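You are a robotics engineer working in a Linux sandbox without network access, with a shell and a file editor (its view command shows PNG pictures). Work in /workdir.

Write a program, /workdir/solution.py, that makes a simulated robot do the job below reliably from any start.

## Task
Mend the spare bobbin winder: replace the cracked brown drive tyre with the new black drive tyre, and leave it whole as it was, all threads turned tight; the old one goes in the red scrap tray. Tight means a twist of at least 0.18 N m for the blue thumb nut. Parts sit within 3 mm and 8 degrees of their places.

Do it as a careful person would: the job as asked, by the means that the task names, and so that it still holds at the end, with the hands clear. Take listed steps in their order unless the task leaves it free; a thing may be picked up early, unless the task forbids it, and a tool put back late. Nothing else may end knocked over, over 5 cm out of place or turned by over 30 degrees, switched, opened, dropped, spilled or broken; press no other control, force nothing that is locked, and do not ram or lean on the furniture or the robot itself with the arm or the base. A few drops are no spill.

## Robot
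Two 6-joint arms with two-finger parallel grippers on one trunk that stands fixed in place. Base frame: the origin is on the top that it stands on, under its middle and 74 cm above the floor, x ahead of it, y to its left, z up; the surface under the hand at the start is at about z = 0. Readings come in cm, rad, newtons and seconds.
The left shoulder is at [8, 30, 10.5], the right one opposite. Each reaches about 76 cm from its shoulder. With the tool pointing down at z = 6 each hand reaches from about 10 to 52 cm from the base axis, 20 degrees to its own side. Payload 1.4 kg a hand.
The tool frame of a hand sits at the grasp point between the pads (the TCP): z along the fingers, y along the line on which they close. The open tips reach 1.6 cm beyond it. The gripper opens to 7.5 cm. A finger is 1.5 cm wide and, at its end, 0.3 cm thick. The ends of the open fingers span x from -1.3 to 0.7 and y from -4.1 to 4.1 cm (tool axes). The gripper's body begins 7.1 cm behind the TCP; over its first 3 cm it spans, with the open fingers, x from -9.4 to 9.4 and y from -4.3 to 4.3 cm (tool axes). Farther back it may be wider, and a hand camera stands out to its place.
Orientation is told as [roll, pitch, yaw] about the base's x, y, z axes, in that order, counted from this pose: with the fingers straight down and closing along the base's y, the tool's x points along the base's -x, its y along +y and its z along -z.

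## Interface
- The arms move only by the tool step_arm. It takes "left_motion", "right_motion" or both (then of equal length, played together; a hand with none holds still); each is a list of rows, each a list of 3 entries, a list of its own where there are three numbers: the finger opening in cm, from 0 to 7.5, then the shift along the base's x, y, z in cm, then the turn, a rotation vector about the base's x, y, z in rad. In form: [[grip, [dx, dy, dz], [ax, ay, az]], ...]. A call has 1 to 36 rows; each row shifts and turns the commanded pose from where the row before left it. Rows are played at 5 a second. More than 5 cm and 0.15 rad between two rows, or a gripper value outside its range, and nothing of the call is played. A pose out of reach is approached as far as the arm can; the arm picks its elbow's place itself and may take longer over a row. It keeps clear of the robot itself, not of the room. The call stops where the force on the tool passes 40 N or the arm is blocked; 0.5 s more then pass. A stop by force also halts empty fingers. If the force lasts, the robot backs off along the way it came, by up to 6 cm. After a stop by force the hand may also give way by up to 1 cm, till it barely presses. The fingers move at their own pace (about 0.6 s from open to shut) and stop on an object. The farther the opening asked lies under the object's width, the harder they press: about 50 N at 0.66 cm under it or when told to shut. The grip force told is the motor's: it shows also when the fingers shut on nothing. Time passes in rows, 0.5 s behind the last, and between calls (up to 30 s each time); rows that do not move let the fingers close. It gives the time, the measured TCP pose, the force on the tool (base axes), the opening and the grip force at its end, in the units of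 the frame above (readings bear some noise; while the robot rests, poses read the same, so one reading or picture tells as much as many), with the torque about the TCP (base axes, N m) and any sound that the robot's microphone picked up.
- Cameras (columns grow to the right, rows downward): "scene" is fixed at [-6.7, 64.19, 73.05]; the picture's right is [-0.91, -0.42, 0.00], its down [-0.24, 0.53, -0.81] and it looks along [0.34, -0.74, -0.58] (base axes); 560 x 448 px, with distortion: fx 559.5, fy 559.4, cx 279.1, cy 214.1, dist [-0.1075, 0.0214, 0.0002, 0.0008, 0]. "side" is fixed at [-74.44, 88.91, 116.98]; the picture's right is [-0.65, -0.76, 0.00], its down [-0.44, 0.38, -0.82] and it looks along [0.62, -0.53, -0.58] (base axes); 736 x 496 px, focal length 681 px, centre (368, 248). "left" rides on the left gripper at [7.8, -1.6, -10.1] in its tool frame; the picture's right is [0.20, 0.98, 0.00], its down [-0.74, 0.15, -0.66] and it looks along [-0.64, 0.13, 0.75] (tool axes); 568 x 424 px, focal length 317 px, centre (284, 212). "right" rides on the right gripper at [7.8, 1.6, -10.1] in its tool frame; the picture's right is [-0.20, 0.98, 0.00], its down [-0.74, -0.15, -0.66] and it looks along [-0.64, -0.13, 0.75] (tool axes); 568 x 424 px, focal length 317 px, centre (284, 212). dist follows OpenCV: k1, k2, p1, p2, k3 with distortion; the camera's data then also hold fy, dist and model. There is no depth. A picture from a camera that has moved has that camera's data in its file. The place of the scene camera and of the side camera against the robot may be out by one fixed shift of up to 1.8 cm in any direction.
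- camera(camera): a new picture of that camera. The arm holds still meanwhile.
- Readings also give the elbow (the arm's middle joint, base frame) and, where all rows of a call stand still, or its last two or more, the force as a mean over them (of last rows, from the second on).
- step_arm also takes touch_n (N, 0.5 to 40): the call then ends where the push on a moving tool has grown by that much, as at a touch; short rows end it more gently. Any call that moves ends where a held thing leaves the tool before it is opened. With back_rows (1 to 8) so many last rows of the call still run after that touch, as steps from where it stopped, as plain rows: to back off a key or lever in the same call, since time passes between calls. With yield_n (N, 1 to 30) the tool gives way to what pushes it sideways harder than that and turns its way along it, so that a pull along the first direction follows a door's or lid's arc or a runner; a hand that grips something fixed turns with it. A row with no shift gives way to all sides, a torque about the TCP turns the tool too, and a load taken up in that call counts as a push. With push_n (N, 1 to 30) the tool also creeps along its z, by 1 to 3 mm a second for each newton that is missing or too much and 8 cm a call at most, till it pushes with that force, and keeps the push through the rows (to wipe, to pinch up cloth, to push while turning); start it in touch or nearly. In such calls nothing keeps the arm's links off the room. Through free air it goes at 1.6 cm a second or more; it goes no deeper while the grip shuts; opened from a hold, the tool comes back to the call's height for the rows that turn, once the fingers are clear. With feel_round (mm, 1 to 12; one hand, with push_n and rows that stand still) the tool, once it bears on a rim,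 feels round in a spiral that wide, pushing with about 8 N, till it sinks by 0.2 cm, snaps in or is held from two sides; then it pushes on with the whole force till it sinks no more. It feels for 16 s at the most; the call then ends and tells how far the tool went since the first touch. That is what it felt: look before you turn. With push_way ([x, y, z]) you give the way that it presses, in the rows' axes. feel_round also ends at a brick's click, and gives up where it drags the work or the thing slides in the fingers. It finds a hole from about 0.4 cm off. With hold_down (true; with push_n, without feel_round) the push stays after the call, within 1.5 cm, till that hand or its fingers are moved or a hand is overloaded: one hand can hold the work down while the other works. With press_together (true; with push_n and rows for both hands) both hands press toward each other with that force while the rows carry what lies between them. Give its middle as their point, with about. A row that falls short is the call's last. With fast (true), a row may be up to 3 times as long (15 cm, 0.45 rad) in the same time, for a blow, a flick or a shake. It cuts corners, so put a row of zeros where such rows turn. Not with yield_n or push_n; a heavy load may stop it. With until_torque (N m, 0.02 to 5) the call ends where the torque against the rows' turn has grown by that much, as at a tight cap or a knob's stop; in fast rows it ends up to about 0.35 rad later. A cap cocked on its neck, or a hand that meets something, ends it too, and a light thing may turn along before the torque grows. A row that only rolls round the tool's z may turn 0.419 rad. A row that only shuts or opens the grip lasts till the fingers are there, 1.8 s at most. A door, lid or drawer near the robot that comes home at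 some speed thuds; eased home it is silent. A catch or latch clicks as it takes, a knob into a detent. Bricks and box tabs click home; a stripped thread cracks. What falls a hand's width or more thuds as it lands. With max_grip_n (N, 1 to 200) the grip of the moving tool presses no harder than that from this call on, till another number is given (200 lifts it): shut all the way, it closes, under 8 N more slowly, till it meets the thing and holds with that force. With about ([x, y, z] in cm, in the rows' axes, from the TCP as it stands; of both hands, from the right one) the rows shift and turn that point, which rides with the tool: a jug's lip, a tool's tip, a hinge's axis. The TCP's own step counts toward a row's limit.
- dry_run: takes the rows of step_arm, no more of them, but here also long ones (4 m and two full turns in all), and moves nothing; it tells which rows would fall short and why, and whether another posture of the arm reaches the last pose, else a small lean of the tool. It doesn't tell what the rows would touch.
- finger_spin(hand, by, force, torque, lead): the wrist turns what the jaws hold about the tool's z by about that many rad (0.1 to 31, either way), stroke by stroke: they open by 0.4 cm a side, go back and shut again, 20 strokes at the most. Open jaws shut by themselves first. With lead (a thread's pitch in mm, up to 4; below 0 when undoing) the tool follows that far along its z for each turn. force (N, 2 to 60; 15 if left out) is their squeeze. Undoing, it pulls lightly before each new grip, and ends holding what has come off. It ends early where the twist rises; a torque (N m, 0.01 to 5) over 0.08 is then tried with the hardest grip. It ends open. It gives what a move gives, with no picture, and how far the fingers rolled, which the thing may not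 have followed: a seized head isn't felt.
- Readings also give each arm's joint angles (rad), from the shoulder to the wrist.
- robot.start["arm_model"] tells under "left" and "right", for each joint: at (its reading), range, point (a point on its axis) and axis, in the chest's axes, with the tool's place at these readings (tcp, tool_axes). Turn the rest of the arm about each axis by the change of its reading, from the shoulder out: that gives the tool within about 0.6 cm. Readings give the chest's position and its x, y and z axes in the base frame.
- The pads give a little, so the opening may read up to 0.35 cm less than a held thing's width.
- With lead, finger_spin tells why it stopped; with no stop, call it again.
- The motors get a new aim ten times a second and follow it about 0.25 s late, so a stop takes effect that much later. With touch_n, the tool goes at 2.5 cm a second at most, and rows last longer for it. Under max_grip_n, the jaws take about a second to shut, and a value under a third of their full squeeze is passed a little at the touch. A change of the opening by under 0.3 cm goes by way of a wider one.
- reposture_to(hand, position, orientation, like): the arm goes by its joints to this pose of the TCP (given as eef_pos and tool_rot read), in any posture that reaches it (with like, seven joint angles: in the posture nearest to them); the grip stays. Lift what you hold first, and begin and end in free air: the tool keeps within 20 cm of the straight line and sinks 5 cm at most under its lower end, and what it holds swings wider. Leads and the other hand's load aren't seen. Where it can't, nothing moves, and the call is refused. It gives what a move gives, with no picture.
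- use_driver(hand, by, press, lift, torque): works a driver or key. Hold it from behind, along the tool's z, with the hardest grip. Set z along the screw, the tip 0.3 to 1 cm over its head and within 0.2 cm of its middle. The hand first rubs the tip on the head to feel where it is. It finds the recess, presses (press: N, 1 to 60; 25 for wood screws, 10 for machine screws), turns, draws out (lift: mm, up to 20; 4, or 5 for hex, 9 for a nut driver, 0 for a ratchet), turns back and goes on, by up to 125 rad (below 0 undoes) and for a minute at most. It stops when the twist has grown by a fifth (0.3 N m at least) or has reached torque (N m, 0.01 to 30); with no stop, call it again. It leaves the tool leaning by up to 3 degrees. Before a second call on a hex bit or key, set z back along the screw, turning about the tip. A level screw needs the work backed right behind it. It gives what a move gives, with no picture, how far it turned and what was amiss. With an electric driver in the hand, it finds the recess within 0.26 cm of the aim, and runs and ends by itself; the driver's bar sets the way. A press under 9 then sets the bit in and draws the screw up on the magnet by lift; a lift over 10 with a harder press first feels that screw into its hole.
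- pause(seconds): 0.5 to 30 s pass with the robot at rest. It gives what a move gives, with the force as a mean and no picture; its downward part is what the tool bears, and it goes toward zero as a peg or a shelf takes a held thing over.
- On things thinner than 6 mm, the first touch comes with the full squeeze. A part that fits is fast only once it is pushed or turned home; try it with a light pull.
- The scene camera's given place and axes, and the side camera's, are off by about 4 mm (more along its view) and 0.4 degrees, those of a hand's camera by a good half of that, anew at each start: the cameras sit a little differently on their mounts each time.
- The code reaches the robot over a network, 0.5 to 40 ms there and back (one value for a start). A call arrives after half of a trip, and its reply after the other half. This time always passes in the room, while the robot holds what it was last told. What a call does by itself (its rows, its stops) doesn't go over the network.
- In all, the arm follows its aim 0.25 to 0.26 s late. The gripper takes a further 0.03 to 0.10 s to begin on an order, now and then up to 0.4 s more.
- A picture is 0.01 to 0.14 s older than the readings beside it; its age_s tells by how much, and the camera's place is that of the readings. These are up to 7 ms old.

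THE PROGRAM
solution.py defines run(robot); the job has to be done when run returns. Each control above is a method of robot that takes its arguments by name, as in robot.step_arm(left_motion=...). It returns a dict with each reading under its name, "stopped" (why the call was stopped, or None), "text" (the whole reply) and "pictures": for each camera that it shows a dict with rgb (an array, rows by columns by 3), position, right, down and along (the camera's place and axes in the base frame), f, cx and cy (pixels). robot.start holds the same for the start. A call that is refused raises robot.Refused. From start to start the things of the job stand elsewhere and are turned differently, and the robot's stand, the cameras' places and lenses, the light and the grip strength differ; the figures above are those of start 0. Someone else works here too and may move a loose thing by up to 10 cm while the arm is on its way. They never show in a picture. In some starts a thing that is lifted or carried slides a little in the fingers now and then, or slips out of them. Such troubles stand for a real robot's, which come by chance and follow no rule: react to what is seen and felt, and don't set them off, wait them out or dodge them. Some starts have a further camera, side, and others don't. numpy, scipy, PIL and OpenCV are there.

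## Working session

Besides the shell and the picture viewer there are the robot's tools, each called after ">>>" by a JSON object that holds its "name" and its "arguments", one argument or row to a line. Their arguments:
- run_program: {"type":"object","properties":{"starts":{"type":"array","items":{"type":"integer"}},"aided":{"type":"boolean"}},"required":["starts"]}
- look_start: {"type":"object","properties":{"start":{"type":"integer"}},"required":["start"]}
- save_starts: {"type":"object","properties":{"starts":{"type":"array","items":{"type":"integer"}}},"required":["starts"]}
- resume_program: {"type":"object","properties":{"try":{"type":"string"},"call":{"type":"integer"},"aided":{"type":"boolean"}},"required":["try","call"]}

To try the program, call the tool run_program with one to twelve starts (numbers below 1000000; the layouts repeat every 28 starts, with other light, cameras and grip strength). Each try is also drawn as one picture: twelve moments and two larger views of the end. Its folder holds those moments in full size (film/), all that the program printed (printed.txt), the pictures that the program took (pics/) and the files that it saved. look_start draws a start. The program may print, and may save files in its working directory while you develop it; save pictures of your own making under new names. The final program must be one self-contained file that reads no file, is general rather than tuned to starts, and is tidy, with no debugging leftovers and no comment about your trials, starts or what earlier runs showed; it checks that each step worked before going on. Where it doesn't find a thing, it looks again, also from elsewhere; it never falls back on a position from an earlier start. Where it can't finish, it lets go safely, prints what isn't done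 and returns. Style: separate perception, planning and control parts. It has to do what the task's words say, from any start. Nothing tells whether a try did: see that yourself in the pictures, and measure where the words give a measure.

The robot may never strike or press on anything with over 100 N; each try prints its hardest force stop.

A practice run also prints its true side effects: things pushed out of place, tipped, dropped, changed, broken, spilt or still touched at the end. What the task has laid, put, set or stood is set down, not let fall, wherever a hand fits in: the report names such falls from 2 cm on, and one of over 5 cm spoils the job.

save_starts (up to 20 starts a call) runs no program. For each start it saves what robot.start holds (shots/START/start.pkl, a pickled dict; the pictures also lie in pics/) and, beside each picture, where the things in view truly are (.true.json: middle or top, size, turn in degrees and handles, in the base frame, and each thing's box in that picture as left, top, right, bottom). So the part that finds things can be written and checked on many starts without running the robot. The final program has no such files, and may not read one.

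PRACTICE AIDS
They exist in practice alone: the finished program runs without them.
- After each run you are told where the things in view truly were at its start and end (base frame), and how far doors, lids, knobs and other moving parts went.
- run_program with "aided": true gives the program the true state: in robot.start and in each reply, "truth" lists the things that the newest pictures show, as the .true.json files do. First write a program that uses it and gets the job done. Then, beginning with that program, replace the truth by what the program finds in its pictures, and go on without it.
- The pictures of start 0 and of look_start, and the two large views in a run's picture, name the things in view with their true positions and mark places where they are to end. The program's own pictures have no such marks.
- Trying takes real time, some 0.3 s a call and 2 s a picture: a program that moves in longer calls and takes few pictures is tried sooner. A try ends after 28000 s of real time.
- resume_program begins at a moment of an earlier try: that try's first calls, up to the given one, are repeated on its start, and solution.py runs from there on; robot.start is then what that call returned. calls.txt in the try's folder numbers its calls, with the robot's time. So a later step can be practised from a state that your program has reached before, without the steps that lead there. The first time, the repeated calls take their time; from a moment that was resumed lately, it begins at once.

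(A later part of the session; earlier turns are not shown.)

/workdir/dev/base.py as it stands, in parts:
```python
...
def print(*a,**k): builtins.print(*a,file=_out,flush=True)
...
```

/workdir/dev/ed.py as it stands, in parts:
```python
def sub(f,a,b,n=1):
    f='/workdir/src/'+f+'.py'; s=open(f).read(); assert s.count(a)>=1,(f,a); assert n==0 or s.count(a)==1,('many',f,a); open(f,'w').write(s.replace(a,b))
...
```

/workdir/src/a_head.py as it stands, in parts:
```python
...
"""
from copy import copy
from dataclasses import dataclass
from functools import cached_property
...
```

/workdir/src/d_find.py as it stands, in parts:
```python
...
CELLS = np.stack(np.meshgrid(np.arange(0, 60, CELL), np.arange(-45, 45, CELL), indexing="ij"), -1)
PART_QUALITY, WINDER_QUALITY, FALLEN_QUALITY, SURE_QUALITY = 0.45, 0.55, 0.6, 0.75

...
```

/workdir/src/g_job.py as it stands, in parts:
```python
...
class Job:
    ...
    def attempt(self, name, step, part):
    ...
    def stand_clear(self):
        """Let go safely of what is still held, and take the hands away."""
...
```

```bash
cd /workdir && sed -n 400,740p src/g_job.py; cat dev/build.sh dev/tail.py dev/x_drop.py dev/t_plan.py dev/ed.py
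```

```text
    def held_height(self):
        return self.bench.winder.local(self.hand.pose.at(self.hand.held.pose.p))[2]

    def holds_on_spindle(self):
        hand = self.hand
        return hand.held and level_distance(hand.pose.p, self.bench.winder.p) < 2.0 and self.held_height() < SPINDLE_HEIGHT - 0.1

    def hover(self, yaw):
        self.hand.opening = WIDE_OPEN
        self.scout.travel(self.hand, self.on_axis(SPINDLE_HEIGHT + 2.8, yaw))

    def reach_round(self, part, yaw):
        """Bring the open fingers round the top part of the stack."""
        hand, height = self.hand, self.bench.stack[part]

        def aim(height):
            self.scout.watch_winder(hand)
            return self.on_axis(height, yaw)

        self.hover(yaw)
        hand.opening = part.band.opening
        hand.follow([aim(SPINDLE_HEIGHT + 2.2), self.on_axis(height + part.shape.height + 0.3, yaw)])
        steer(hand, lambda: aim(height + part.tip_height), 0.15)

    def take_hold(self, part):
        self.hand.close_on(part, part.band, self.bench.on_spindle(self.bench.stack[part]))
        del self.bench.stack[part]

    def leave_on_spindle(self):
        part, height = self.hand.held.part, self.held_height()
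        self.hand.let_go(part.band.opening - part.band.width + 0.4)
        self.bench.stack[part] = height

    def draw_off(self):
        """Lift the held part along the spindle until it is clear of it."""
        if self.hand.feel_along(UP, SPINDLE_HEIGHT + 0.4 - self.held_height(), 0.6):
            raise Setback(f"the {self.hand.held.part.name} sticks on the spindle")
        self.hand.look()

    def take_off(self, part):
        self.reach_round(part, self.spindle_yaw())
        self.take_hold(part)
        self.draw_off()

    def measure(self, part):
        """Note from a fresh picture how high a part sits on the spindle."""
        view = self.scout.watch_winder(self.hand)
        self.bench.stack.pop(part, None)
        height, quality = height_on_spindle(view, part, self.bench.winder, part.seat - 0.2, part.seat + 1.2)
        if quality < PART_QUALITY:
            raise Missing(part, self.bench.winder.p, "isn't on the spindle")
        self.bench.stack[part] = height
        return height

    def centre_over(self, height, yaw, tolerance, offset=0.0):
        """Steer the held part on to the spindle's axis at a height."""
        def aim():
            self.scout.watch_winder(self.hand)
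            return self.holding_on_axis(height, yaw, offset)

        steer(self.hand, aim, tolerance, 5)

    def bring_over_spindle(self, yaw):
        self.scout.travel(self.hand, self.holding_on_axis(SPINDLE_HEIGHT + 1.5, yaw))
        self.centre_over(SPINDLE_HEIGHT + 1.2, yaw, 0.6)

    def put_on(self, part):
        """Thread the held part on the spindle and down to its seat."""
        hand, yaw = self.hand, self.spindle_yaw()
        self.bring_over_spindle(yaw)
        mouth, tolerance = (HUB_HEIGHT, 0.12) if part is NEW_TYRE else (SPINDLE_HEIGHT, 0.08)
        hand.follow([self.holding_on_axis(height, yaw) for height in (SPINDLE_HEIGHT + 0.6, mouth + 0.3)])
        for offset in (0, 0, -0.07, 0.07, -0.14, 0.14, 0):
            self.centre_over(mouth + 0.25, yaw, tolerance, offset)
            hand.feel_along(-UP, mouth - part.seat + 1.0)
            self.scout.watch_winder(hand)
            if self.held_height() < part.seat + 0.4:
                break
            hand.nudge(0.3 * UP)
        else:
            raise Setback(f"the {part.name} doesn't go on the spindle")
        self.leave_on_spindle()
        hand.follow([self.on_axis(SPINDLE_HEIGHT + 2.0, yaw)])
        if self.measure(part) > part.seat + 0.15:
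            raise Setback(f"the {part.name} isn't down on its seat")
        self.bench.stack[part] = part.seat


class NutDriver(Fitter):
    """Turns the thumb nut off and on, stroke by stroke."""

    SEATING_TORQUE, TIGHT_TORQUE = 0.15, 0.25  # N m; the second is 0.18 with a margin for the rough reading
    MOST_TURN = 60.0

    def strokes(self):
        return range(int(self.MOST_TURN / max(np.ptp(self.yaw_range()), 1.0)))

    def is_loose(self):
        """Try the held nut with a light pull; if it gives, look whether it has really left the spindle."""
        hand, before = self.hand, self.hand.pose
        hand.relax()
        hand.nudge(0.7 * UP)
        if hand.pose.p[2] - before.p[2] > 0.17:
            hand.nudge(0.4 * UP)
            rise = hand.pose.p - before.p
            self.scout.watch_winder(hand)
            if self.held_height() > SPINDLE_HEIGHT + 0.25:
                return True
            hand.nudge(-rise)
        return False

    def regrip(self, end):
        """Let go of the nut, swing the open fingers back round it to an end of their range, and take hold again."""
        hand = self.hand
        self.leave_on_spindle()
        bearing, yaw = hand.arm.bearing(self.bench.winder.p), self.yaw_range()[end]
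        goal = self.on_axis(self.bench.stack[NUT] + NUT.tip_height, yaw)
        hand.follow(plan_swivel(hand.pose, goal, wrap(yaw - bearing) - wrap(hand.pose.yaw - bearing)))
        steer(hand, lambda: self.on_axis(self.measure(NUT) + NUT.tip_height, yaw), 0.28)
        self.take_hold(NUT)

    def unscrew(self):
        first, last = self.yaw_range()
        self.reach_round(NUT, first)
        self.take_hold(NUT)
        for _ in self.strokes():
            nearly_off = self.held_height() > SPINDLE_HEIGHT - 0.32
            self.hand.screw(last - first)
            if nearly_off and self.is_loose():
                return self.draw_off()
            self.regrip(0)
        raise Setback("the thumb nut doesn't come off")

    def start(self):
        """Set the held nut on the spindle, and turn it until its thread has taken."""
        hand, (first, last) = self.hand, self.yaw_range()
        self.bring_over_spindle(last)
        hand.follow([self.holding_on_axis(SPINDLE_HEIGHT + 0.35, last)])
        for offset in (0, 0, -0.07, 0.07, -0.14, 0.14, 0):
            self.centre_over(SPINDLE_HEIGHT + 0.3, last, 0.1, offset)
            hand.feel_along(-UP, 1.2)
            self.scout.watch_winder(hand)
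            hand.screw(first - last, press=0.5, until_torque=self.SEATING_TORQUE)
            if not self.is_loose():
                return self.regrip(1)
            hand.follow(plan_swivel(hand.pose, self.holding_on_axis(SPINDLE_HEIGHT + 0.6, last), (last - first) / 2))
        raise Setback("the thumb nut doesn't take on its thread")

    def run_down(self):
        """Turn the held nut down until it bears on the collar; gives the twist that is read while it runs free."""
        idle, stalls = [0.04], 0
        for _ in self.strokes():
            free = self.hand.screw(-np.ptp(self.yaw_range()), press=0.2, until_torque=self.SEATING_TORQUE)
            twist = self.hand.twist
            self.regrip(1)
            if free and twist < np.median(idle) + self.SEATING_TORQUE:
                idle.append(twist)
                stalls = 0
            elif self.held_height() < NUT.seat + 0.15:
                return max(float(np.median(idle)), 0.02)
            else:
                stalls += 1
            if stalls == 4:
                self.leave_on_spindle()
                self.unscrew()
                break
        raise Setback("the thumb nut doesn't run down on its thread")

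    def tighten(self):
        """Run the nut down, then turn it a little at a time, pressing the winder to the mat, until it is tight."""
        hand = self.hand
        if not hand.held:
            self.reach_round(NUT, self.yaw_range()[1])
            self.take_hold(NUT)
        idle = self.run_down()
        heading = self.bench.winder.yaw
        for _ in range(3):
            twists = [0.0]
            for _ in range(int(np.ptp(self.yaw_range()) / 0.25)):
                hand.screw(-0.25, 0.05, press=0.7)
                twists.append(hand.twist - idle)
                if np.mean(twists[-2:]) > self.TIGHT_TORQUE:
                    return self.leave_on_spindle()
                self.scout.watch_winder(hand)
                if abs(wrap(self.bench.winder.yaw - heading)) > 0.12:
                    raise Setback("the winder turns along with the thumb nut")
            self.regrip(1)
        raise Setback("the thumb nut doesn't come tight")


# ======================================================================================================
# Control: the job
# ======================================================================================================

class Job:
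    """The steps of the repair, each of which can be begun again after a setback."""

    TRIES = 6

    def __init__(self, robot):
        self.scout = Scout(robot)
        self.bench = self.scout.bench
        self.carrier, self.fitter, self.driver = Carrier(self.scout), Fitter(self.scout), NutDriver(self.scout)

    # ---- getting hold of a part ----

    def is_lost(self, part):
        return not self.scout.holder and part not in self.bench.loose and part not in self.bench.stack

    def fetch(self, part, wanted):
        """Get a part into a hand, wherever it is: into the wanted one if that can get at it."""
        scout, bench = self.scout, self.bench
        if scout.holder:
            return
        if part is NUT and part in bench.stack:
            self.driver.unscrew()
        elif part in bench.stack:
            self.fitter.take_off(part)
        else:
            if self.is_lost(part):
                scout.find_part(part)
            hand = self.carrier.picker(part, wanted)
            scout.brief(hand)
            self.carrier.pick_up(hand, part)

    def get_hold(self, part, wanted):
        """Get a part squarely into the wanted hand, by way of a spot on the mat if need be."""
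        for _ in range(4):
            self.fetch(part, wanted)
            holder = self.scout.holder
            if holder is wanted and holder.held.band is part.band and abs(holder.held.pitch) < 0.25:
                return
            self.carrier.park(holder, {holder, wanted})
        raise Setback(f"the {wanted.side} hand gets no proper hold of the {part.name}")

    # ---- the steps ----

    def look_round(self, part):
        for hand in self.scout.hands:
            if not hand.friction.any():
                hand.calibrate()
        self.scout.survey()
        self.scout.find_tray()
        self.scout.find_part(part)

    def lay_aside(self, part):
        self.fetch(part, self.scout.worker)
        self.carrier.park(self.scout.holder, {self.scout.holder, self.scout.worker})

    def scrap(self, part):
        scout, bench = self.scout, self.bench
        if self.is_lost(part) and lies_in_tray(scout.find_part(part), bench.loose[part]):
            return
        grasps = plan_laying(scout.worker.arm, part, part.band, bench.tray.at(TRAY_FLOOR * UP), bench.obstacles(but=part))
        hand = scout.worker if self.carrier.feasible(scout.worker, grasps) else scout.helper
        self.get_hold(part, hand)
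        self.carrier.lay_in_tray(hand)
        view = hand.look()
        if not any(lies_in_tray(view, fit.pose) for fit in acquire_part(view, part, bench.loose[part], 6.0)[:1]):
            raise Missing(part, bench.loose[part].p, "doesn't lie in the tray")

    def fit(self, part):
        if self.bench.stack.get(part, np.inf) > part.seat + 0.15:
            self.get_hold(part, self.scout.worker)
            self.fitter.put_on(part)

    def do_up(self, part):
        if part not in self.bench.stack:
            self.get_hold(part, self.scout.worker)
            self.driver.start()
        self.driver.tighten()
        self.driver.hover(self.driver.spindle_yaw())
        if abs(self.driver.measure(part) - part.seat) > 0.2:
            raise Setback(f"the {part.name} isn't down on its seat")

    # ---- setbacks ----

    def recover(self, part):
        """Find out again where the winder stands, and whether a part that isn't accounted for sits on it."""
        scout, bench = self.scout, self.bench
        if self.fitter.holds_on_spindle():
            self.fitter.leave_on_spindle()
        scout.find_winder()
        if not scout.holder and part not in bench.loose:
            self.fitter.hover(self.fitter.spindle_yaw())
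            try:
                self.fitter.measure(part)
            except Missing:
                bench.missed.setdefault(part, bench.winder.p)

    def attempt(self, name, step, part):
        for number in range(self.TRIES):
            try:
                if number and self.bench.winder is not None:
                    self.recover(part)
                step(part)
                return True
            except Setback as setback:
                print(f"{name}: {setback}")
                if isinstance(setback, Missing):
                    self.bench.loose.pop(setback.part, None)
                    self.bench.missed[setback.part] = setback.point
        return False

    def stand_clear(self):
        """Let go safely of what is still held, and take the hands away."""
        for number in range(self.TRIES):
            try:
                holder = self.scout.holder
                if self.fitter.holds_on_spindle():
                    self.fitter.leave_on_spindle()
                elif holder and number == 0:
                    self.carrier.park(holder, {holder})
                elif holder and holder.feel_along(-UP, 20.0):
                    holder.let_go(1.2)
                for hand in self.scout.hands:
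                    self.scout.withdraw(hand)
                return
            except Setback as setback:
                print(f"stand clear: {setback}")

    def run(self):
        steps = [("look round the bench", self.look_round, NEW_TYRE)]
        steps += [(f"take off the {part.name}", self.lay_aside, part) for part in (NUT, COLLAR, PLATE)]
        steps += [("lay the old tyre in the scrap tray", self.scrap, OLD_TYRE)]
        steps += [(f"fit the {part.name}", self.fit, part) for part in (NEW_TYRE, PLATE, COLLAR)]
        steps += [("do up the thumb nut", self.do_up, NUT)]
        while steps and self.attempt(*steps[0]):
            del steps[0]
        self.stand_clear()
        print("Not done: " + "; ".join(name for name, _, _ in steps) if steps else "The winder is mended.")


def run(robot):
    Job(robot).run()
#!/bin/bash
cd /workdir; cat src/*.py > solution.py; [ "$1" = final ] || cat dev/tail.py >> solution.py; [ -n "$2" ] && cat $2 >> solution.py; python -m py_compile solution.py && wc -l solution.py


# ---------------- DEV ONLY ----------------
import pickle as _pickle, time as _time, traceback as _tb, inspect as _inspect
_T=open('trace.txt','w'); _LOG=[]; _S=dict(n=0,depth=0,truth={},clock=0,pic=None,t0=_time.time())
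def _f(x):
    if isinstance(x,Pose): return f"<{x.p[0]:.2f},{x.p[1]:.2f},{x.p[2]:.2f} y{x.yaw:.2f} a{x.axis[0]:.3f},{x.axis[1]:.3f}{'' if x.axis[2]>0 else ' DOWN'}>"
    if isinstance(x,Fit): return f"{_f(x.pose)}q{x.quality:.2f}n{x.samples}"
    if isinstance(x,Grasp): return f'{_f(x.pose)}s{x.score:.1f}b{x.band.width}'
    if isinstance(x,list) and x and isinstance(x[0],Fit): return _f(tuple(x[:2]))
    if isinstance(x,Part): return x.name.split()[-1] if 'tyre' not in x.name else x.colour
    if isinstance(x,Held): return _f(x.part)+_f(x.pose)
    if isinstance(x,Hand): return x.side[0].upper()
    if isinstance(x,(bool,np.bool_,int,str)) or x is None: return str(x)
    if isinstance(x,(float,np.floating)): return f"{x:.2f}"
    if isinstance(x,np.ndarray): return '['+','.join(f'{v:.2f}' for v in x.ravel())+']' if x.size<=7 else '_'
    if isinstance(x,(tuple,list)) and len(x)<=4: return '('+','.join(_f(v) for v in x)+')'
    return '_'
def _w(s): _T.write(f"{_S['n']:4d} {' '*_S['depth']}{s}\n"); _T.flush()
def _traced(fn,name,enter):
    def g(*a,**k):
        args=' '.join(s for s in map(_f,a) if s!='_' and '(_' not in s and s!='()')
        if enter: _w(f"> {name} {args}")
        _S['depth']+=enter; t=_time.process_time()
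        try: r=fn(*a,**k)
        except Setback as e:
            if not getattr(e,'told',0): e.told=1; _w(f"! SETBACK in {name}: {e}")
            raise
        finally: _S['depth']-=enter
        t=_time.process_time()-t
        if not enter: _w(f"= {name} {args} -> {_f(r)}"+(f' [{t:.1f}s]' if t>0.5 else ''))
        elif r is not None and _f(r)!='_': _w(f"< {name} {_f(r)}")
        if not enter and a and isinstance(a[0],View):
            v=a[0]; _LOG.append(dict(kind=name,n=v._n,cam=v._cam,camera=(v.camera.p,v.camera.R),tool=v.tool and (v.tool.p,v.tool.R),opening=v.fingers and v.fingers.opening,args=_plain(a[1:]),result=_plain(r),truth=dict(_S['truth'])))
        return r
    return g
def _plain(x):
    if isinstance(x,Pose): return ('Pose',x.p,x.R)
    if isinstance(x,Fit): return ('Fit',_plain(x.pose),x.quality,x.samples)
    if isinstance(x,Held): return ('Held',_plain(x.part),_plain(x.pose))
    if isinstance(x,(Part,Turned,Block)): return ('Name',([k for k,v in globals().items() if v is x and k.isupper()] or ['None'])[0])
    if isinstance(x,dict): return ('Dict',[(_plain(k),_plain(v)) for k,v in x.items()])
    if isinstance(x,(list,tuple)): return [_plain(v) for v in x]
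    return x if isinstance(x,(np.ndarray,float,int,str,np.floating,bool,np.bool_)) else None
_vi=View.__init__
def _vinit(self,picture,*a,**k): _vi(self,picture,*a,**k); self._n=picture.get('_n',0); self._cam=picture.get('_cam')
View.__init__=_vinit
for _n,_v in list(globals().items()):
    if _inspect.isfunction(_v) and _n.split('_')[0] in ('track','acquire','spot','height','read','judge') and _n!='read_pixels' or _n in ('plan_parking','lies_in_tray'): globals()[_n]=_traced(_v,_n,0)
for _c in [Hand]+[globals()[k] for k in ('Scout','Fitter','Carrier','NutDriver','Job') if k in globals()]:
    for _n,_v in list(vars(_c).items()):
        if _inspect.isfunction(_v) and _n[0]!='_' and not _inspect.isgeneratorfunction(_v) and _n not in ('reading','picture','look','play','split','steps_through','unload','holding_over','is_lost','look_for','holding_level','holding_on_axis','yaw_range','strokes','holds_on_spindle','choose_worker','other','route','reaches','parking_spot','spindle_feet','likely_places','spot_loose','take_hold','leave_on_spindle','brief','let_go','nearest_hand','note_bare_mat','on_axis','take_bearings','spindle_yaw','follow','push','nudge','relax','set_opening','grasp_for','withdraw','held_height','watch_winder'): setattr(_c,_n,_traced(_v,_n,1))
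_SHORT={'spare winder body':'W','black drive tyre':'new','clamp plate':'pl','brass collar':'co','blue thumb nut':'nut','cracked brown drive tyre':'old','scrap tray':'tray'}
class _Proxy:
    def __init__(s,r): s._r=r; s.start=r.start; s.Refused=r.Refused; s._truth(r.start)
    def _truth(s,r):
        out=''
        for t in r.get('truth') or []:
            k=_SHORT.get(t['name'])
            if k:
                v=(t.get('centre') or t.get('top'),t.get('yaw'),t.get('tilt'))
                if _S['truth'].get(k)!=v: out+=f" {k}{v[0]}y{v[1]}t{v[2]}".replace(', ',',')
                _S['truth'][k]=v
        if out: _w('TRUE'+out)
    def __getattr__(s,name):
        def call(**k):
            t0=_time.time(); c0=_S['clock']; r=getattr(s._r,name)(**k); _LOG.append(dict(kind='time',n=_S['n']+1,name=name,real=_time.time()-t0,sim=r.get('clock',c0)-c0)); _S['n']+=1; _S['clock']=r.get('clock',_S['clock'])
            for c,p in (r.get('pictures') or {}).items(): p['_n']=_S['n']; p['_cam']=c
            if name=='step_arm':
                side='left' if 'left_motion' in k else 'right'; rows=k[side+'_motion']; g=lambda n: np.array(r[f'{side}_{n}'],float)
                opts={a:b for a,b in k.items() if 'motion' not in a}
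                extra=[l for l in r['text'].split('\n') if not l.startswith(('left_','right_','clock','chest','left joints','right joints'))]
                _w(f". {side[0].upper()} {len(rows)}r g{rows[0][0]:.1f} d{_f(np.sum([x[1] for x in rows],0))} r{_f(np.sum([x[2] for x in rows],0))} {opts or ''} -> {_f(g('eef_pos'))} {_f(g('tool_rot'))} F{np.round(g('contact_force')).astype(int).tolist()} T{_f(g('wrist_torque'))} w{float(g('gripper_width')):.2f}/{float(g('grip_force')):.0f} {'STOP '+str(r['stopped']) if r['stopped'] else ''} {' '.join(extra)[:200] if not r['stopped'] or len(extra)>1 else ''}")
                _LOG.append(dict(kind='step',n=_S['n'],side=side,rows=rows,opts=opts,reply={a:b for a,b in r.items() if a not in('pictures','truth')}))
            if name=='dry_run' and 'fall short' in r['text']: _w('. dry '+r['text'][20:150])
            s._truth(r); return r
        return call
_run=run
def run(robot):
    try: _run(_Proxy(robot))
    except Exception: e=_tb.format_exc(); _w(e); print(e[-300:])
    _pickle.dump(_LOG,open('log.pkl','wb')); print('calls',_S['n'],'clock',round(_S['clock']),'real',round(_time.time()-_S['t0']))


# experiment: the fingers open by themselves during some carries
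_D=dict(n=0,rng=None,seen=set())
_play=Hand.play
def _dplay(self,steps,**o):
    steps=list(steps)
    if _D['rng'] is None: _D['rng']=np.random.default_rng(int(np.asarray(self.robot.start['pictures']['scene']['rgb']).sum()))
    rng=_D['rng']
    if self.held and not o and len(steps)>5 and length(np.sum(steps,0)[:2])>5 and _D['n']<3 and self.held.part not in _D['seen'] and rng.random()<0.3:
        _D['n']+=1; _D['seen'].add(self.held.part); k=int(rng.integers(1,len(steps)-1))
        _w(f"DROP {_f(self.held.part)} at row {k}/{len(steps)}")
        rows=[[0.0 if i<k else 7.5,np.round(s[:3],2).tolist(),np.round(s[3:],3).tolist()] for i,s in enumerate(steps[:k+1])][:36]
        self.robot.step_arm(**{f"{self.side}_motion":rows}); self.robot.step_arm(**{f"{self.side}_motion":[[7.5,[0,0,0],[0,0,0]]]*4})
        self.reply=self.robot.step_arm(**{f"{self.side}_motion":[[7.5,[0,0,0],[0,0,0]]]}); self.lead=np.zeros(6)
        part,self.held=self.held.part,None; self.set_opening(part.width+part.gap)
        raise Missing(part,self.pose.p,"slipped out of the fingers")
    return _play(self,steps,**o)
Hand.play=_dplay
exec(open('/workdir/dev/lib.py').read())
from types import SimpleNamespace as NS
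ims=[]
for s in range(28):
    d,th=shot(s); arms=[Arm(d['arm_model'][k],np.array(d['chest position'])) for k in('left','right')]
    b=Bench(); b.winder=upright(np.r_[th['blue thumb nut']['centre'][:2],1.2],np.radians(th['spare winder body']['yaw'])); T=th['scrap tray']
    b.tray=upright(np.r_[T['top'][:2],1.2],np.radians(T['yaw']))
    v=View(d['pictures']['scene']); n=spot_part(v,NUT,9.1,cells_near(CELLS.mean((0,1)),24)); v.camera=v.camera.shifted(b.on_spindle(7.9).p-n[0][1])
    b.bare_mat|=from_above(v,'green',MAT_TOP)[1]
    t=th['black drive tyre']; a=np.radians(t['tilt']); ax=np.array([-np.sin(a),0,np.cos(a)])
    b.loose[NEW_TYRE]=upright(np.array(t['centre'])-0.6*ax,0,ax)
    w=sorted(range(2),key=lambda i:abs(level_distance(arms[i].base,b.winder.p)-33))[0]
    hands=[NS(arm=a) for a in arms]; c=Carrier(NS(bench=b,hands=hands))
    f=lambda g: ' - ' if not g else f'{g[0][0]:.1f}'
    out=f"{s} {[round(x[0],2) for x in n]} {[round(x[0],2) for x in spot_part(v,NEW_TYRE,MAT_TOP,mat_region(b.bare_mat,6))]} {'LR'[w]} tray {f(plan_laying(arms[w],OLD_TYRE,b.tray.at(TRAY_FLOOR*UP),b.obstacles()))} |"; t0=time.time()
    for p in (NUT,COLLAR,PLATE,OLD_TYRE):
        del b.stack[p]; sp=c.parking_spot(p,hands if p is OLD_TYRE else [hands[w]])
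        if sp is not None: b.loose[p]=Pose(sp)
        else: out+=' NONE'
    for p in b.loose: out+=' '+f(plan_picking(b,arms[w],p))+('/'+f(plan_picking(b,arms[1-w],p)) if p.shape is TYRE_SHAPE else '')
    print(out,round(time.time()-t0))
    px=v.project(np.dstack([CELLS,np.full(CELLS.shape[:2],1.2)])).astype(np.float32)
    im=cv2.remap(np.ascontiguousarray(v.rgb[:,:,::-1]),px,None,cv2.INTER_LINEAR)
    for p,q in b.loose.items(): cv2.circle(im,(int((q.p[1]+45)/CELL),int(q.p[0]/CELL)),int(p.shape.radius/CELL),(0,255,255),1)
    ims.append(np.ascontiguousarray(im[20:180,20:230][::-1,::-1]))
mont(ims,'/workdir/pics/m.png',7,1.0,[str(i) for i in range(28)])
def sub(f,a,b,n=1):
    f='/workdir/src/'+f+'.py'; s=open(f).read(); assert s.count(a)>=1,(f,a); assert n==0 or s.count(a)==1,('many',f,a); open(f,'w').write(s.replace(a,b))
def between(f,a,b,new):
    f='/workdir/src/'+f+'.py'; s=open(f).read(); assert s.count(a)==1,(f,a,s.count(a)); i=s.index(a); j=s.index(b,i+1) if b else len(s); open(f,'w').write(s[:i]+new+s[j:])
```

```bash
cd /workdir && cat > /tmp/e.py <<'EOF'
exec(open('/workdir/dev/ed.py').read())
sub('a_head',"from copy import copy\n","from contextlib import suppress\nfrom copy import copy\n")
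sub('d_find',"0.45, 0.55, 0.6, 0.75","0.45, 0.55, 0.6, 0.72")
sub('g_job','''        while steps and self.attempt(*steps[0]):
            del steps[0]
        self.stand_clear()
        print("Not done: " + "; ".join(name for name, _, _ in steps) if steps else "The winder is mended.")
''','''        try:
            while steps and self.attempt(*steps[0]):
                del steps[0]
        finally:
            self.stand_clear()
            print("Not done: " + "; ".join(name for name, _, _ in steps) if steps else "The winder is mended.")
''')
EOF
python /tmp/e.py
sed -i 's/part,self.held=self.held.part,None; self.set_opening(part.width+part.gap)/part,self.held=self.held.part,None; self.set_opening(part.band.opening)/' dev/x_drop.py
sed -i "s/f'{g\[0\]\[0\]:.1f}'/f'{g[0].score:.1f}'/; s/plan_laying(arms\[w\],OLD_TYRE,b.tray/plan_laying(arms[w],OLD_TYRE,TREAD,b.tray/" dev/t_plan.py
dev/build.sh; cat dev/lib.py dev/t_fall.py; nproc; time python dev/t_plan.py
```

```text
2166 solution.py
import glob,pickle,sys,json,time
sys.path.insert(0,'/workdir/dev')
from mont import mont
exec(''.join(open(f).read() for f in sorted(glob.glob('/workdir/src/*.py'))))
np.set_printoptions(suppress=True,precision=2,linewidth=200)
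def runlog(n): return pickle.load(open(glob.glob(f'/workdir/runs/{n}*')[0]+'/log.pkl','rb'))
def toolpose(s,c): return Pose(s[c+'_eef_pos'],Rotation.from_euler('xyz',s[c+'_tool_rot']).as_matrix()@TOOL_DOWN)
def oldview(e,mount=Pose()):
    tag,c,r=e;s=r['state'];return View(r['pictures'][c],toolpose(s,c),s[c+'_gripper_width'],mount)
def draw(view,items,S=3,crop=None,gamma=0.8):
    im=(255*(view.rgb[:,:,::-1]/255)**gamma).astype(np.uint8)
    im=cv2.resize(im,None,fx=S,fy=S,interpolation=cv2.INTER_CUBIC)
    for k,(model,pose,covers) in enumerate(items):
        o=Outline(view,model,pose)
        for u in o.pixels: cv2.circle(im,tuple(np.round(((u+.5)*S-.5)*16).astype(int).tolist()),12,[(0,0,255),(0,255,255),(255,0,255)][k%3],-1,cv2.LINE_AA,4)
    if crop: x0,y0,x1,y1=crop;im=im[int(y0*S):int(y1*S),int(x0*S):int(x1*S)]
    return im
def shot(s):
    d=pickle.load(open(f'/workdir/shots/{s}/start.pkl','rb'));th={}
    for f in glob.glob(f'/workdir/shots/{s}/pics/*.true.json'):
        for t in json.load(open(f))['things']: th[t['name']]=t
    return d,th
def unplain(x):
    if isinstance(x,tuple) and x and isinstance(x[0],str):
        if x[0]=='Pose': return Pose(x[1],x[2])
        if x[0]=='Fit': return Fit(unplain(x[1]),x[2],x[3])
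        if x[0]=='Held': return Held(unplain(x[1]),None,unplain(x[2]),0)
        if x[0]=='Name': return globals().get(x[1])
        if x[0]=='Dict': return {unplain(k):unplain(v) for k,v in x[1]}
    if isinstance(x,list): return [unplain(v) for v in x]
    return x
class Run:
    def __init__(s,n):
        a=str(n).split('.'); s.dir=glob.glob(f'/workdir/runs/{int(a[0]):03d}_'+('start'+a[1] if len(a)>1 else '*'))[0]; s.log=pickle.load(open(s.dir+'/log.pkl','rb'))
        calls=[int(l.split()[0]) for l in open(s.dir+'/calls.txt') if l.split()[-1]=='camera']
        files=[f for f in sorted(glob.glob(s.dir+'/pics/*.png'),key=lambda f:int(f.split('/')[-1].split('_')[0])) if '/000_' not in f]
        if len(calls)!=len(files): print('count mismatch',len(calls),len(files))
        s.files=dict(zip(calls,files))
    def events(s,kind=None,n=None): return [e for e in s.log if e['kind'] not in ('step','time') and (kind is None or e['kind']==kind) and (n is None or e['n']==n)]
    def image(s,n): return cv2.imread(s.files[n])
    def view(s,e):
        if not isinstance(e,dict): e=s.events(n=e)[0]
        f=s.files[e['n']]; p=json.load(open(f[:-4]+'.json')); p['rgb']=cv2.imread(f)[:,:,::-1]
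        v=View(p,e['tool'] and Pose(*e['tool']),e['opening']); v.camera=Pose(*e['camera']); return v
    def items(s,n):
        out=[]
        v=s.view(n)
        for e in s.events(n=n):
            a,r=unplain(e['args']),unplain(e['result']); fix=v.camera@Pose(*e['camera']).inverse()
            if r is None or r==[]: continue
            if e['kind']=='track': out.append((a[0],fix@r.pose,a[4] if len(a)>4 else ()))
            if e['kind']=='track_held': out.append(([(a[0].part.shape,Pose())],v.tool@GRIP@r.pose,()))
            if e['kind']=='acquire_part': out.append((a[0].model,fix@(r[0].pose if isinstance(r,list) else r),()))
            if e['kind']=='acquire_winder': out.append((winder_model(a[0]),fix@r.pose,()))
            if e['kind']=='height_on_spindle': out.append(([(a[0].shape,Pose())],fix@a[1]@raised(r[0]),()))
        return v,out
    def overlay(s,n,S=3,half=80,plain=False):
        if not s.events(n=n): return cv2.resize(s.image(n),None,fx=2*half*S/568,fy=2*half*S/568,interpolation=cv2.INTER_AREA)
        v,items=s.items(n)
        if not items or half>200: return draw(v,[] if plain else items,S*half/284)
        m,p,_=items[0]; c=v.project(p.at((0,0,6.5 if len(m)>1 else 0.3)))
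        c=np.clip(c,half,np.array(v.rgb.shape[1::-1])-half)
        return draw(v,[] if plain else items,S,(c[0]-half,c[1]-half,c[0]+half,c[1]+half))
exec(open('/workdir/dev/lib.py').read())
from numpy.lib.stride_tricks import sliding_window_view
KEY={'nut':NUT,'co':COLLAR,'pl':PLATE,'old':OLD_TYRE,'new':NEW_TYRE}
def bench_at(r,n,part):
    b=Bench()
    for e in r.events():
        if e['n']>n: break
        T=e['truth']
        if e['kind'] in('track','acquire_winder') and (e['kind']!='track' or len(e['args'][0])>1):
            res=unplain(e['result'])
            if res.quality>.58 and res.samples>200: b.winder=upright(np.r_[res.pose.p[:2],1.2],res.pose.yaw)
    on=lambda k: level_distance(T[k][0],b.winder.p)<2.5 and T[k][0][2]>5.9
    b.stack={p:p.seat for k,p in KEY.items() if k in T and on(k) and p is not part}
    b.loose={p:Pose(np.array(T[k][0])-p.middle) for k,p in KEY.items() if k in T and not on(k) and p is not part}
    return b,T
def sphere(count):
    k=np.arange(count)+.5; z=1-2*k/count; a=k*np.pi*(3-5**.5); r=np.sqrt(1-z*z); return np.c_[r*np.cos(a),r*np.sin(a),z]
def search(view,part,points,N=160,top=3):
    bare=copy(view); bare.covers=[]; bare.edge_maps; fits=[]
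    axes=np.vstack([UP,sphere(N)[:N if part is PLATE else N//2+8]])
    for point in points:
        c=[]
        for axis in axes[np.abs(axes@unit(view.camera.p-point))>.25]:
            middle=point+(part.middle[2]*abs(axis[2])+part.dip(axis))*UP
            pose=upright(middle,0,axis)@Pose(-part.middle); o=Outline(bare,part.model,pose)
            if len(o)<35*part.shape.radius: continue
            s,v=o.sweep(); c.append((v,pose.shifted(view.on_level(view.project(middle)+s,middle[2])-middle)))
        c=[x for x in sorted(c,key=lambda x:-x[0])]
        k=0
        for v,g in c:
            if len(Outline(view,part.model,g))<0.6*len(Outline(bare,part.model,g)): continue
            f=fit_outline([(view,part.model)],g,spread_of(1,.4,.2,.2),reach=4); f.vote=v; k+=1
            if abs(f.pose.axis@unit(view.camera.p-f.pose.p))>.2: fits.append(f)
            if k==top: break
    return sorted(fits,key=lambda f:-f.quality*f.samples**.3)
def ground(b,near,within):
    pts=[]
    for x,y in product(np.arange(-10,11,5.),repeat=2):
        if np.hypot(x,y)>within: continue
        p=np.r_[near[:2]+(x,y),MAT_TOP]; d=b.body.distance(p)
        if d>0: pts.append(p)
        if d<2: pts.append(p+BODY_HEIGHT*UP)
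    return pts
2
0 [0.96] [0.86, 0.59, 0.5] R tray 2.3 | 0.8/0.8 3.4 3.5 3.7 2.6/2.5 19
1 [0.98, 0.6, 0.54] [0.93, 0.45, 0.31] L tray 0.2 | 2.5/2.5 3.6 2.7 3.0 2.8/2.8 16
2 [0.98] [0.84, 0.56] L tray 0.3 | 3.1/3.5 2.9 3.4 1.9 3.4/3.4 16
3 [0.98, 0.68] [0.92, 0.51, 0.34] L tray  -  | 3.0/3.5 2.9 3.1 2.5 3.5/3.4 16
4 [0.98, 0.41] [0.87, 0.6] L tray 0.1 | 0.8/3.2 2.7 2.7 1.4 3.6/3.7 17
5 [0.99, 0.62] [0.96, 0.54, 0.47] L tray 0.2 | 3.5/3.7 3.1 3.1 3.7 3.7/3.7 15
6 [0.96] [0.92, 0.61, 0.41] R tray 2.3 | 3.7/3.7 3.6 3.5 3.7 3.4/3.4 15
7 [0.98] [0.91, 0.45] L tray  -  | 3.5/3.7 3.0 3.6 3.5 2.6/2.7 14
8 [0.96, 0.54, 0.31] [0.87, 0.51, 0.39] L tray 0.2 | 3.7/3.5 3.7 3.5 3.7 3.7/3.7 16
9 [1.0] [0.94, 0.42, 0.36] R tray 2.3 | 3.6/3.3 3.3 2.8 3.7 3.1/3.2 16
10 [0.99] [0.96, 0.43, 0.4] L tray 0.3 | 3.5/2.9 2.7 2.7 2.2 2.3/1.9 36
11 [1.0] [0.96, 0.52, 0.37] L tray  -  | 3.6/3.0 3.1 3.2 2.8 3.7/3.7 17
12 [0.95] [0.9, 0.66, 0.38] L tray  -  | 3.6/3.5 2.3 2.7 3.2 2.3/2.5 13
13 [0.96] [0.9] L tray 0.3 | 2.0/2.3 2.9 2.8 2.8 2.4/2.2 13
14 [0.97, 0.6] [0.87, 0.58, 0.57] L tray  -  | -2.7/-3.3 2.5 2.5 1.4 3.7/3.7 15
15 [0.98, 0.68] [0.86, 0.45, 0.31] R tray 2.3 | 0.2/0.2 3.1 2.6 3.4 3.7/3.7 13
16 [0.95] [0.94, 0.5] L tray 2.3 | 1.1/3.2 1.9 1.9 2.6 2.5/3.2 17
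17 [0.99, 0.57] [0.95, 0.49, 0.46] L tray  -  | -3.4/-4.0 2.7 3.6 2.9 3.7/3.7 14
18 [0.98] [0.84, 0.41, 0.36] L tray  -  | 2.2/3.7 3.6 2.8 3.7 3.2/3.0 14
19 [0.95] [0.88, 0.67, 0.49] L tray  -  | 2.4/3.0 3.1 2.6 2.9 2.6/2.6 13
20 [0.94] [0.66, 0.47, 0.41] L tray 2.1 | 0.5/1.8 3.7 3.5 2.7 3.7/3.5 15
21 [0.95, 0.51] [0.9, 0.56, 0.41] L tray  -  | 3.0/2.8 3.4 2.9 3.1 3.4/3.7 14
22 [0.98] [0.94, 0.5, 0.44] L tray  -  | 3.2/3.5 3.0 3.1 2.8 3.6/3.5 18
23 [0.94] [0.96, 0.66, 0.47] L tray 2.3 | 3.2/2.9 1.8 3.3 2.9 2.0/2.1 25
24 [0.94] [0.89, 0.31] L tray 0.1 | 3.5/3.1 3.2 2.8 3.7 3.2/3.4 16
25 [0.9] [0.85, 0.64, 0.57] L tray -0.1 | 2.2/2.2 2.8 1.3 1.3 1.6/1.6 32
26 [0.96] [0.91, 0.62, 0.38] L tray  -  | -0.2/-0.2 2.7 2.7 3.2 3.1/3.6 15
27 [0.99, 0.63] [0.88] L tray 0.6 | -0.5/-0.2 3.4 2.8 3.2 2.6/2.8 14
real	7m56.764s
user	7m56.602s
sys	0m0.176s
```

>>> {"name": "run_program", "arguments": {
  "starts": [120,150,126],
  "aided": true
}}

```text
start 120: the program ran to its end; ended at 635 s after 454 calls; force stops 0; side effects: none; picture: runs/017_start120/film.png
truly, at the start (base frame, cm): spare winder body middle [25.3, 8.9, 5.6], turned -101.0 degrees; black drive tyre middle [14.2, -12.3, 1.8], turned -125.0 degrees; clamp plate middle [25.8, 11.0, 7.3], turned -101.0 degrees; brass collar middle [25.8, 11.0, 8.5], turned -101.0 degrees; blue thumb nut middle [25.8, 11.0, 9.9], turned -101.0 degrees; cracked brown drive tyre middle [25.8, 11.0, 6.0], turned -101.0 degrees; scrap tray top [33.1, -14.2, 1.6], turned -94.0 degrees; tension knob middle [37.2, 28.6, 2.2], turned -90.0 degrees; tension knob middle [43.4, 28.6, 2.2], turned -90.0 degrees; red cone spring middle [37.2, 35.0, 2.9], turned -90.0 degrees; yellow cone spring middle [43.4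, 35.0, 2.9], turned -90.0 degrees; tension knob middle [31.0, 28.6, 2.2], turned -90.0 degrees; green cone spring middle [31.0, 35.0, 2.9], turned -90.0 degrees; black release collar middle [37.2, 41.4, 2.4], turned -90.0 degrees; black release collar middle [43.4, 41.4, 2.4], turned -90.0 degrees; black release collar middle [31.0, 41.4, 2.4], turned -90.0 degrees
truly, at the end (base frame, cm): spare winder body middle [25.3, 8.9, 5.6], turned -101.0 degrees; black drive tyre middle [25.8, 11.0, 6.0], turned -75.0 degrees; clamp plate middle [25.8, 11.0, 7.3], turned -79.0 degrees; brass collar middle [25.8, 11.0, 8.5], turned -116.0 degrees; blue thumb nut middle [25.8, 11.0, 9.9], turned -126.0 degrees; cracked brown drive tyre middle [32.9, -14.6, 2.2], turned -98.0 degrees; scrap tray top [33.1, -14.2, 1.6], turned -94.0 degrees; tension knob middle [37.2, 28.6, 2.2], turned -90.0 degrees; tension knob middle [43.4, 28.6, 2.2], turned -90.0 degrees; red cone spring middle [37.2, 35.0, 2.9], turned -90.0 degrees; yellow cone spring middle [43.4, 35.0, 2.9], turned -90.0 degrees; tension knob middle [31.0, 28.6, 2.2], turned -90.0 degrees; green cone spring middle [31.0, 35.0, 2.9], turned -90.0 degrees; black release collar middle [37.2, 41.4, 2.4], turned -90.0 degrees; black release collar middle [43.4, 41.4, 2.4], turned -90.0 degrees; black release collar middle [31.0, 41.4, 2.4], turned -90.0 degrees
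The winder is mended.
calls 454 clock 635 real 1056

start 150: the program ran to its end; ended at 855 s after 697 calls; force stops 0; side effects: none; picture: runs/017_start150/film.png
truly, at the start (base frame, cm): spare winder body middle [36.4, 5.3, 5.6], turned -129.0 degrees; black drive tyre middle [21.7, 9.8, 1.8], turned -156.0 degrees; clamp plate middle [37.8, 7.0, 7.3], turned -129.0 degrees; blue thumb nut middle [37.8, 7.0, 9.9], turned -129.0 degrees; cracked brown drive tyre middle [37.8, 7.0, 6.0], turned -129.0 degrees; scrap tray top [32.2, -10.4, 1.6], turned 174.0 degrees; red cone spring middle [42.2, 30.0, 2.9], turned -90.0 degrees; green cone spring middle [36.0, 30.0, 2.9], turned -90.0 degrees; tension knob middle [42.2, 23.6, 2.2], turned -90.0 degrees; tension knob middle [36.0, 23.6, 2.2], turned -90.0 degrees; black release collar middle [42.2, 36.4, 2.4], turned -90.0 degrees; black release collar middle [36.0, 36.4, 2.4], turned -90.0 degrees; yellow cone spring middle [48.4, 30.0, 2.9], turned -90.0 degrees; tension knob middle [48.4, 23.6, 2.2], turned -90.0 degrees; black release collar middle [48.4, 36.4, 2.4], turned -90.0 degrees; tension unit base middle [27.2, 29.4, 4.5], turned -90.0 degrees
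truly, at the end (base frame, cm): spare winder body middle [36.4, 5.3, 5.6], turned -129.0 degrees; black drive tyre middle [37.8, 7.0, 6.0], turned -179.0 degrees; clamp plate middle [37.8, 7.1, 7.3], turned -134.0 degrees; brass collar middle [37.8, 7.1, 8.5], turned -134.0 degrees; blue thumb nut middle [37.8, 7.0, 9.9], turned -117.0 degrees; cracked brown drive tyre middle [32.4, -10.9, 2.2], turned -159.0 degrees; scrap tray top [32.2, -10.4, 1.6], turned 174.0 degrees; red cone spring middle [42.2, 30.0, 2.9], turned -90.0 degrees; green cone spring middle [36.0, 30.0, 2.9], turned -90.0 degrees; tension knob middle [42.2, 23.6, 2.2], turned -90.0 degrees; tension knob middle [36.0, 23.6, 2.2], turned -90.0 degrees; black release collar middle [42.2, 36.4, 2.4], turned -90.0 degrees; black release collar middle [36.0, 36.4, 2.4], turned -90.0 degrees; yellow cone spring middle [48.4, 30.0, 2.9], turned -90.0 degrees; tension knob middle [48.4, 23.6, 2.2], turned -90.0 degrees; black release collar middle [48.4, 36.4, 2.4], turned -90.0 degrees
The winder is mended.
calls 697 clock 855 real 1455

start 126: the program ran to its end; ended at 752 s after 538 calls; force stops 0; side effects: none; picture: runs/017_start126/film.png
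truly, at the start (base frame, cm): spare winder body middle [24.8, 3.8, 5.6], turned -59.0 degrees; black drive tyre middle [11.7, 5.7, 1.6], turned 113.0 degrees; clamp plate middle [23.6, 5.7, 7.3], turned -59.0 degrees; brass collar middle [23.6, 5.7, 8.5], turned -59.0 degrees; blue thumb nut middle [23.6, 5.7, 9.9], turned -59.0 degrees; cracked brown drive tyre middle [23.6, 5.7, 6.0], turned -59.0 degrees; scrap tray top [37.1, -14.6, 1.6], turned -83.0 degrees; tension knob middle [37.2, 28.6, 2.2], turned -90.0 degrees; tension knob middle [43.4, 28.6, 2.2], turned -90.0 degrees; red cone spring middle [37.2, 35.0, 2.9], turned -90.0 degrees; yellow cone spring middle [43.4, 35.0, 2.9], turned -90.0 degrees; tension knob middle [31.0, 28.6, 2.2], turned -90.0 degrees; green cone spring middle [31.0, 35.0, 2.9], turned -90.0 degrees; black release collar middle [37.2, 41.4, 2.4], turned -90.0 degrees; black release collar middle [43.4, 41.4, 2.4], turned -90.0 degrees; black release collar middle [31.0, 41.4, 2.4], turned -90.0 degrees
truly, at the end (base frame, cm): spare winder body middle [24.8, 3.8, 5.6], turned -59.0 degrees; black drive tyre middle [23.6, 5.7, 6.0], turned -139.0 degrees; clamp plate middle [23.6, 5.6, 7.3], turned 30.0 degrees; brass collar middle [23.6, 5.6, 8.5], turned -65.0 degrees; blue thumb nut middle [23.6, 5.7, 9.9], turned -78.0 degrees; cracked brown drive tyre middle [37.1, -15.2, 2.2], turned -87.0 degrees; scrap tray top [37.4, -14.9, 1.6], turned -83.0 degrees; tension knob middle [37.2, 28.6, 2.2], turned -90.0 degrees; tension knob middle [43.4, 28.6, 2.2], turned -90.0 degrees; red cone spring middle [37.2, 35.0, 2.9], turned -90.0 degrees; yellow cone spring middle [43.4, 35.0, 2.9], turned -90.0 degrees; tension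 knob middle [31.0, 28.6, 2.2], turned -90.0 degrees; green cone spring middle [31.0, 35.0, 2.9], turned -90.0 degrees; black release collar middle [37.2, 41.4, 2.4], turned -90.0 degrees; black release collar middle [43.4, 41.4, 2.4], turned -90.0 degrees; red scrap tray middle [37.4, -14.9, 2.3], turned -83.0 degrees
fit the clamp plate: the clamp plate isn't where it was
The winder is mended.
calls 538 clock 752 real 1213
```

```bash
cd /workdir && cat dev/tr.sh; grep -n "tray\[" runs/017_start126/trace.txt | cut -c1-200; grep -n "SETBACK\|attempt" runs/017_start150/trace.txt | cut -c1-200
```

```text
#!/bin/bash
# tr.sh run.start from to [steps]
D=$(printf '/workdir/runs/%03d_start%s' ${1%.*} ${1#*.})
awk -v a=$2 -v b=$3 '$1>=a && $1<=b' $D/trace.txt | { if [ -z "$4" ]; then grep -v '^ *[0-9]* *\. '; else cat; fi; } | sed -E 's/= track <.*-> /T /; s/= track_held .*-> /H /; s/= height_on_spindle ([a-z]*).*-> /h \1 /; s/ a-?0.000,-?0.000//g; s/([^0-9])0\./\1./g' | tr -s ' ' | cut -c1-${W:-170}
1:   0 TRUE W[24.8,3.8,5.6]y-59.0t0 new[11.7,5.7,1.6]y113.0t23 pl[23.6,5.7,7.3]y-59.0t0 co[23.6,5.7,8.5]y-59.0t0 nut[23.6,5.7,9.9]y-59.0t0 old[23.6,5.7,6.0]y-59.0t0 tray[37.1,-14.6,1.6]y-83.0tNone
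547: 255      TRUE old[37.1,-15.2,2.2]y-87.0t0 tray[37.4,-14.9,1.6]y-83.0tNone
3:   0  > attempt look round the bench black
50:  32  < attempt True
51:  32  > attempt take off the blue thumb nut nut
494: 232  < attempt True
495: 232  > attempt take off the brass collar collar
548: 255  < attempt True
549: 255  > attempt take off the clamp plate plate
612: 283  < attempt True
613: 283  > attempt lay the old tyre in the scrap tray brown
690: 320  < attempt True
691: 320  > attempt fit the new black tyre black
768: 354  < attempt True
769: 354  > attempt fit the clamp plate plate
870: 401  < attempt True
871: 401  > attempt fit the brass collar collar
961: 442  < attempt True
962: 442  > attempt do up the thumb nut nut
1533: 696  < attempt True
```

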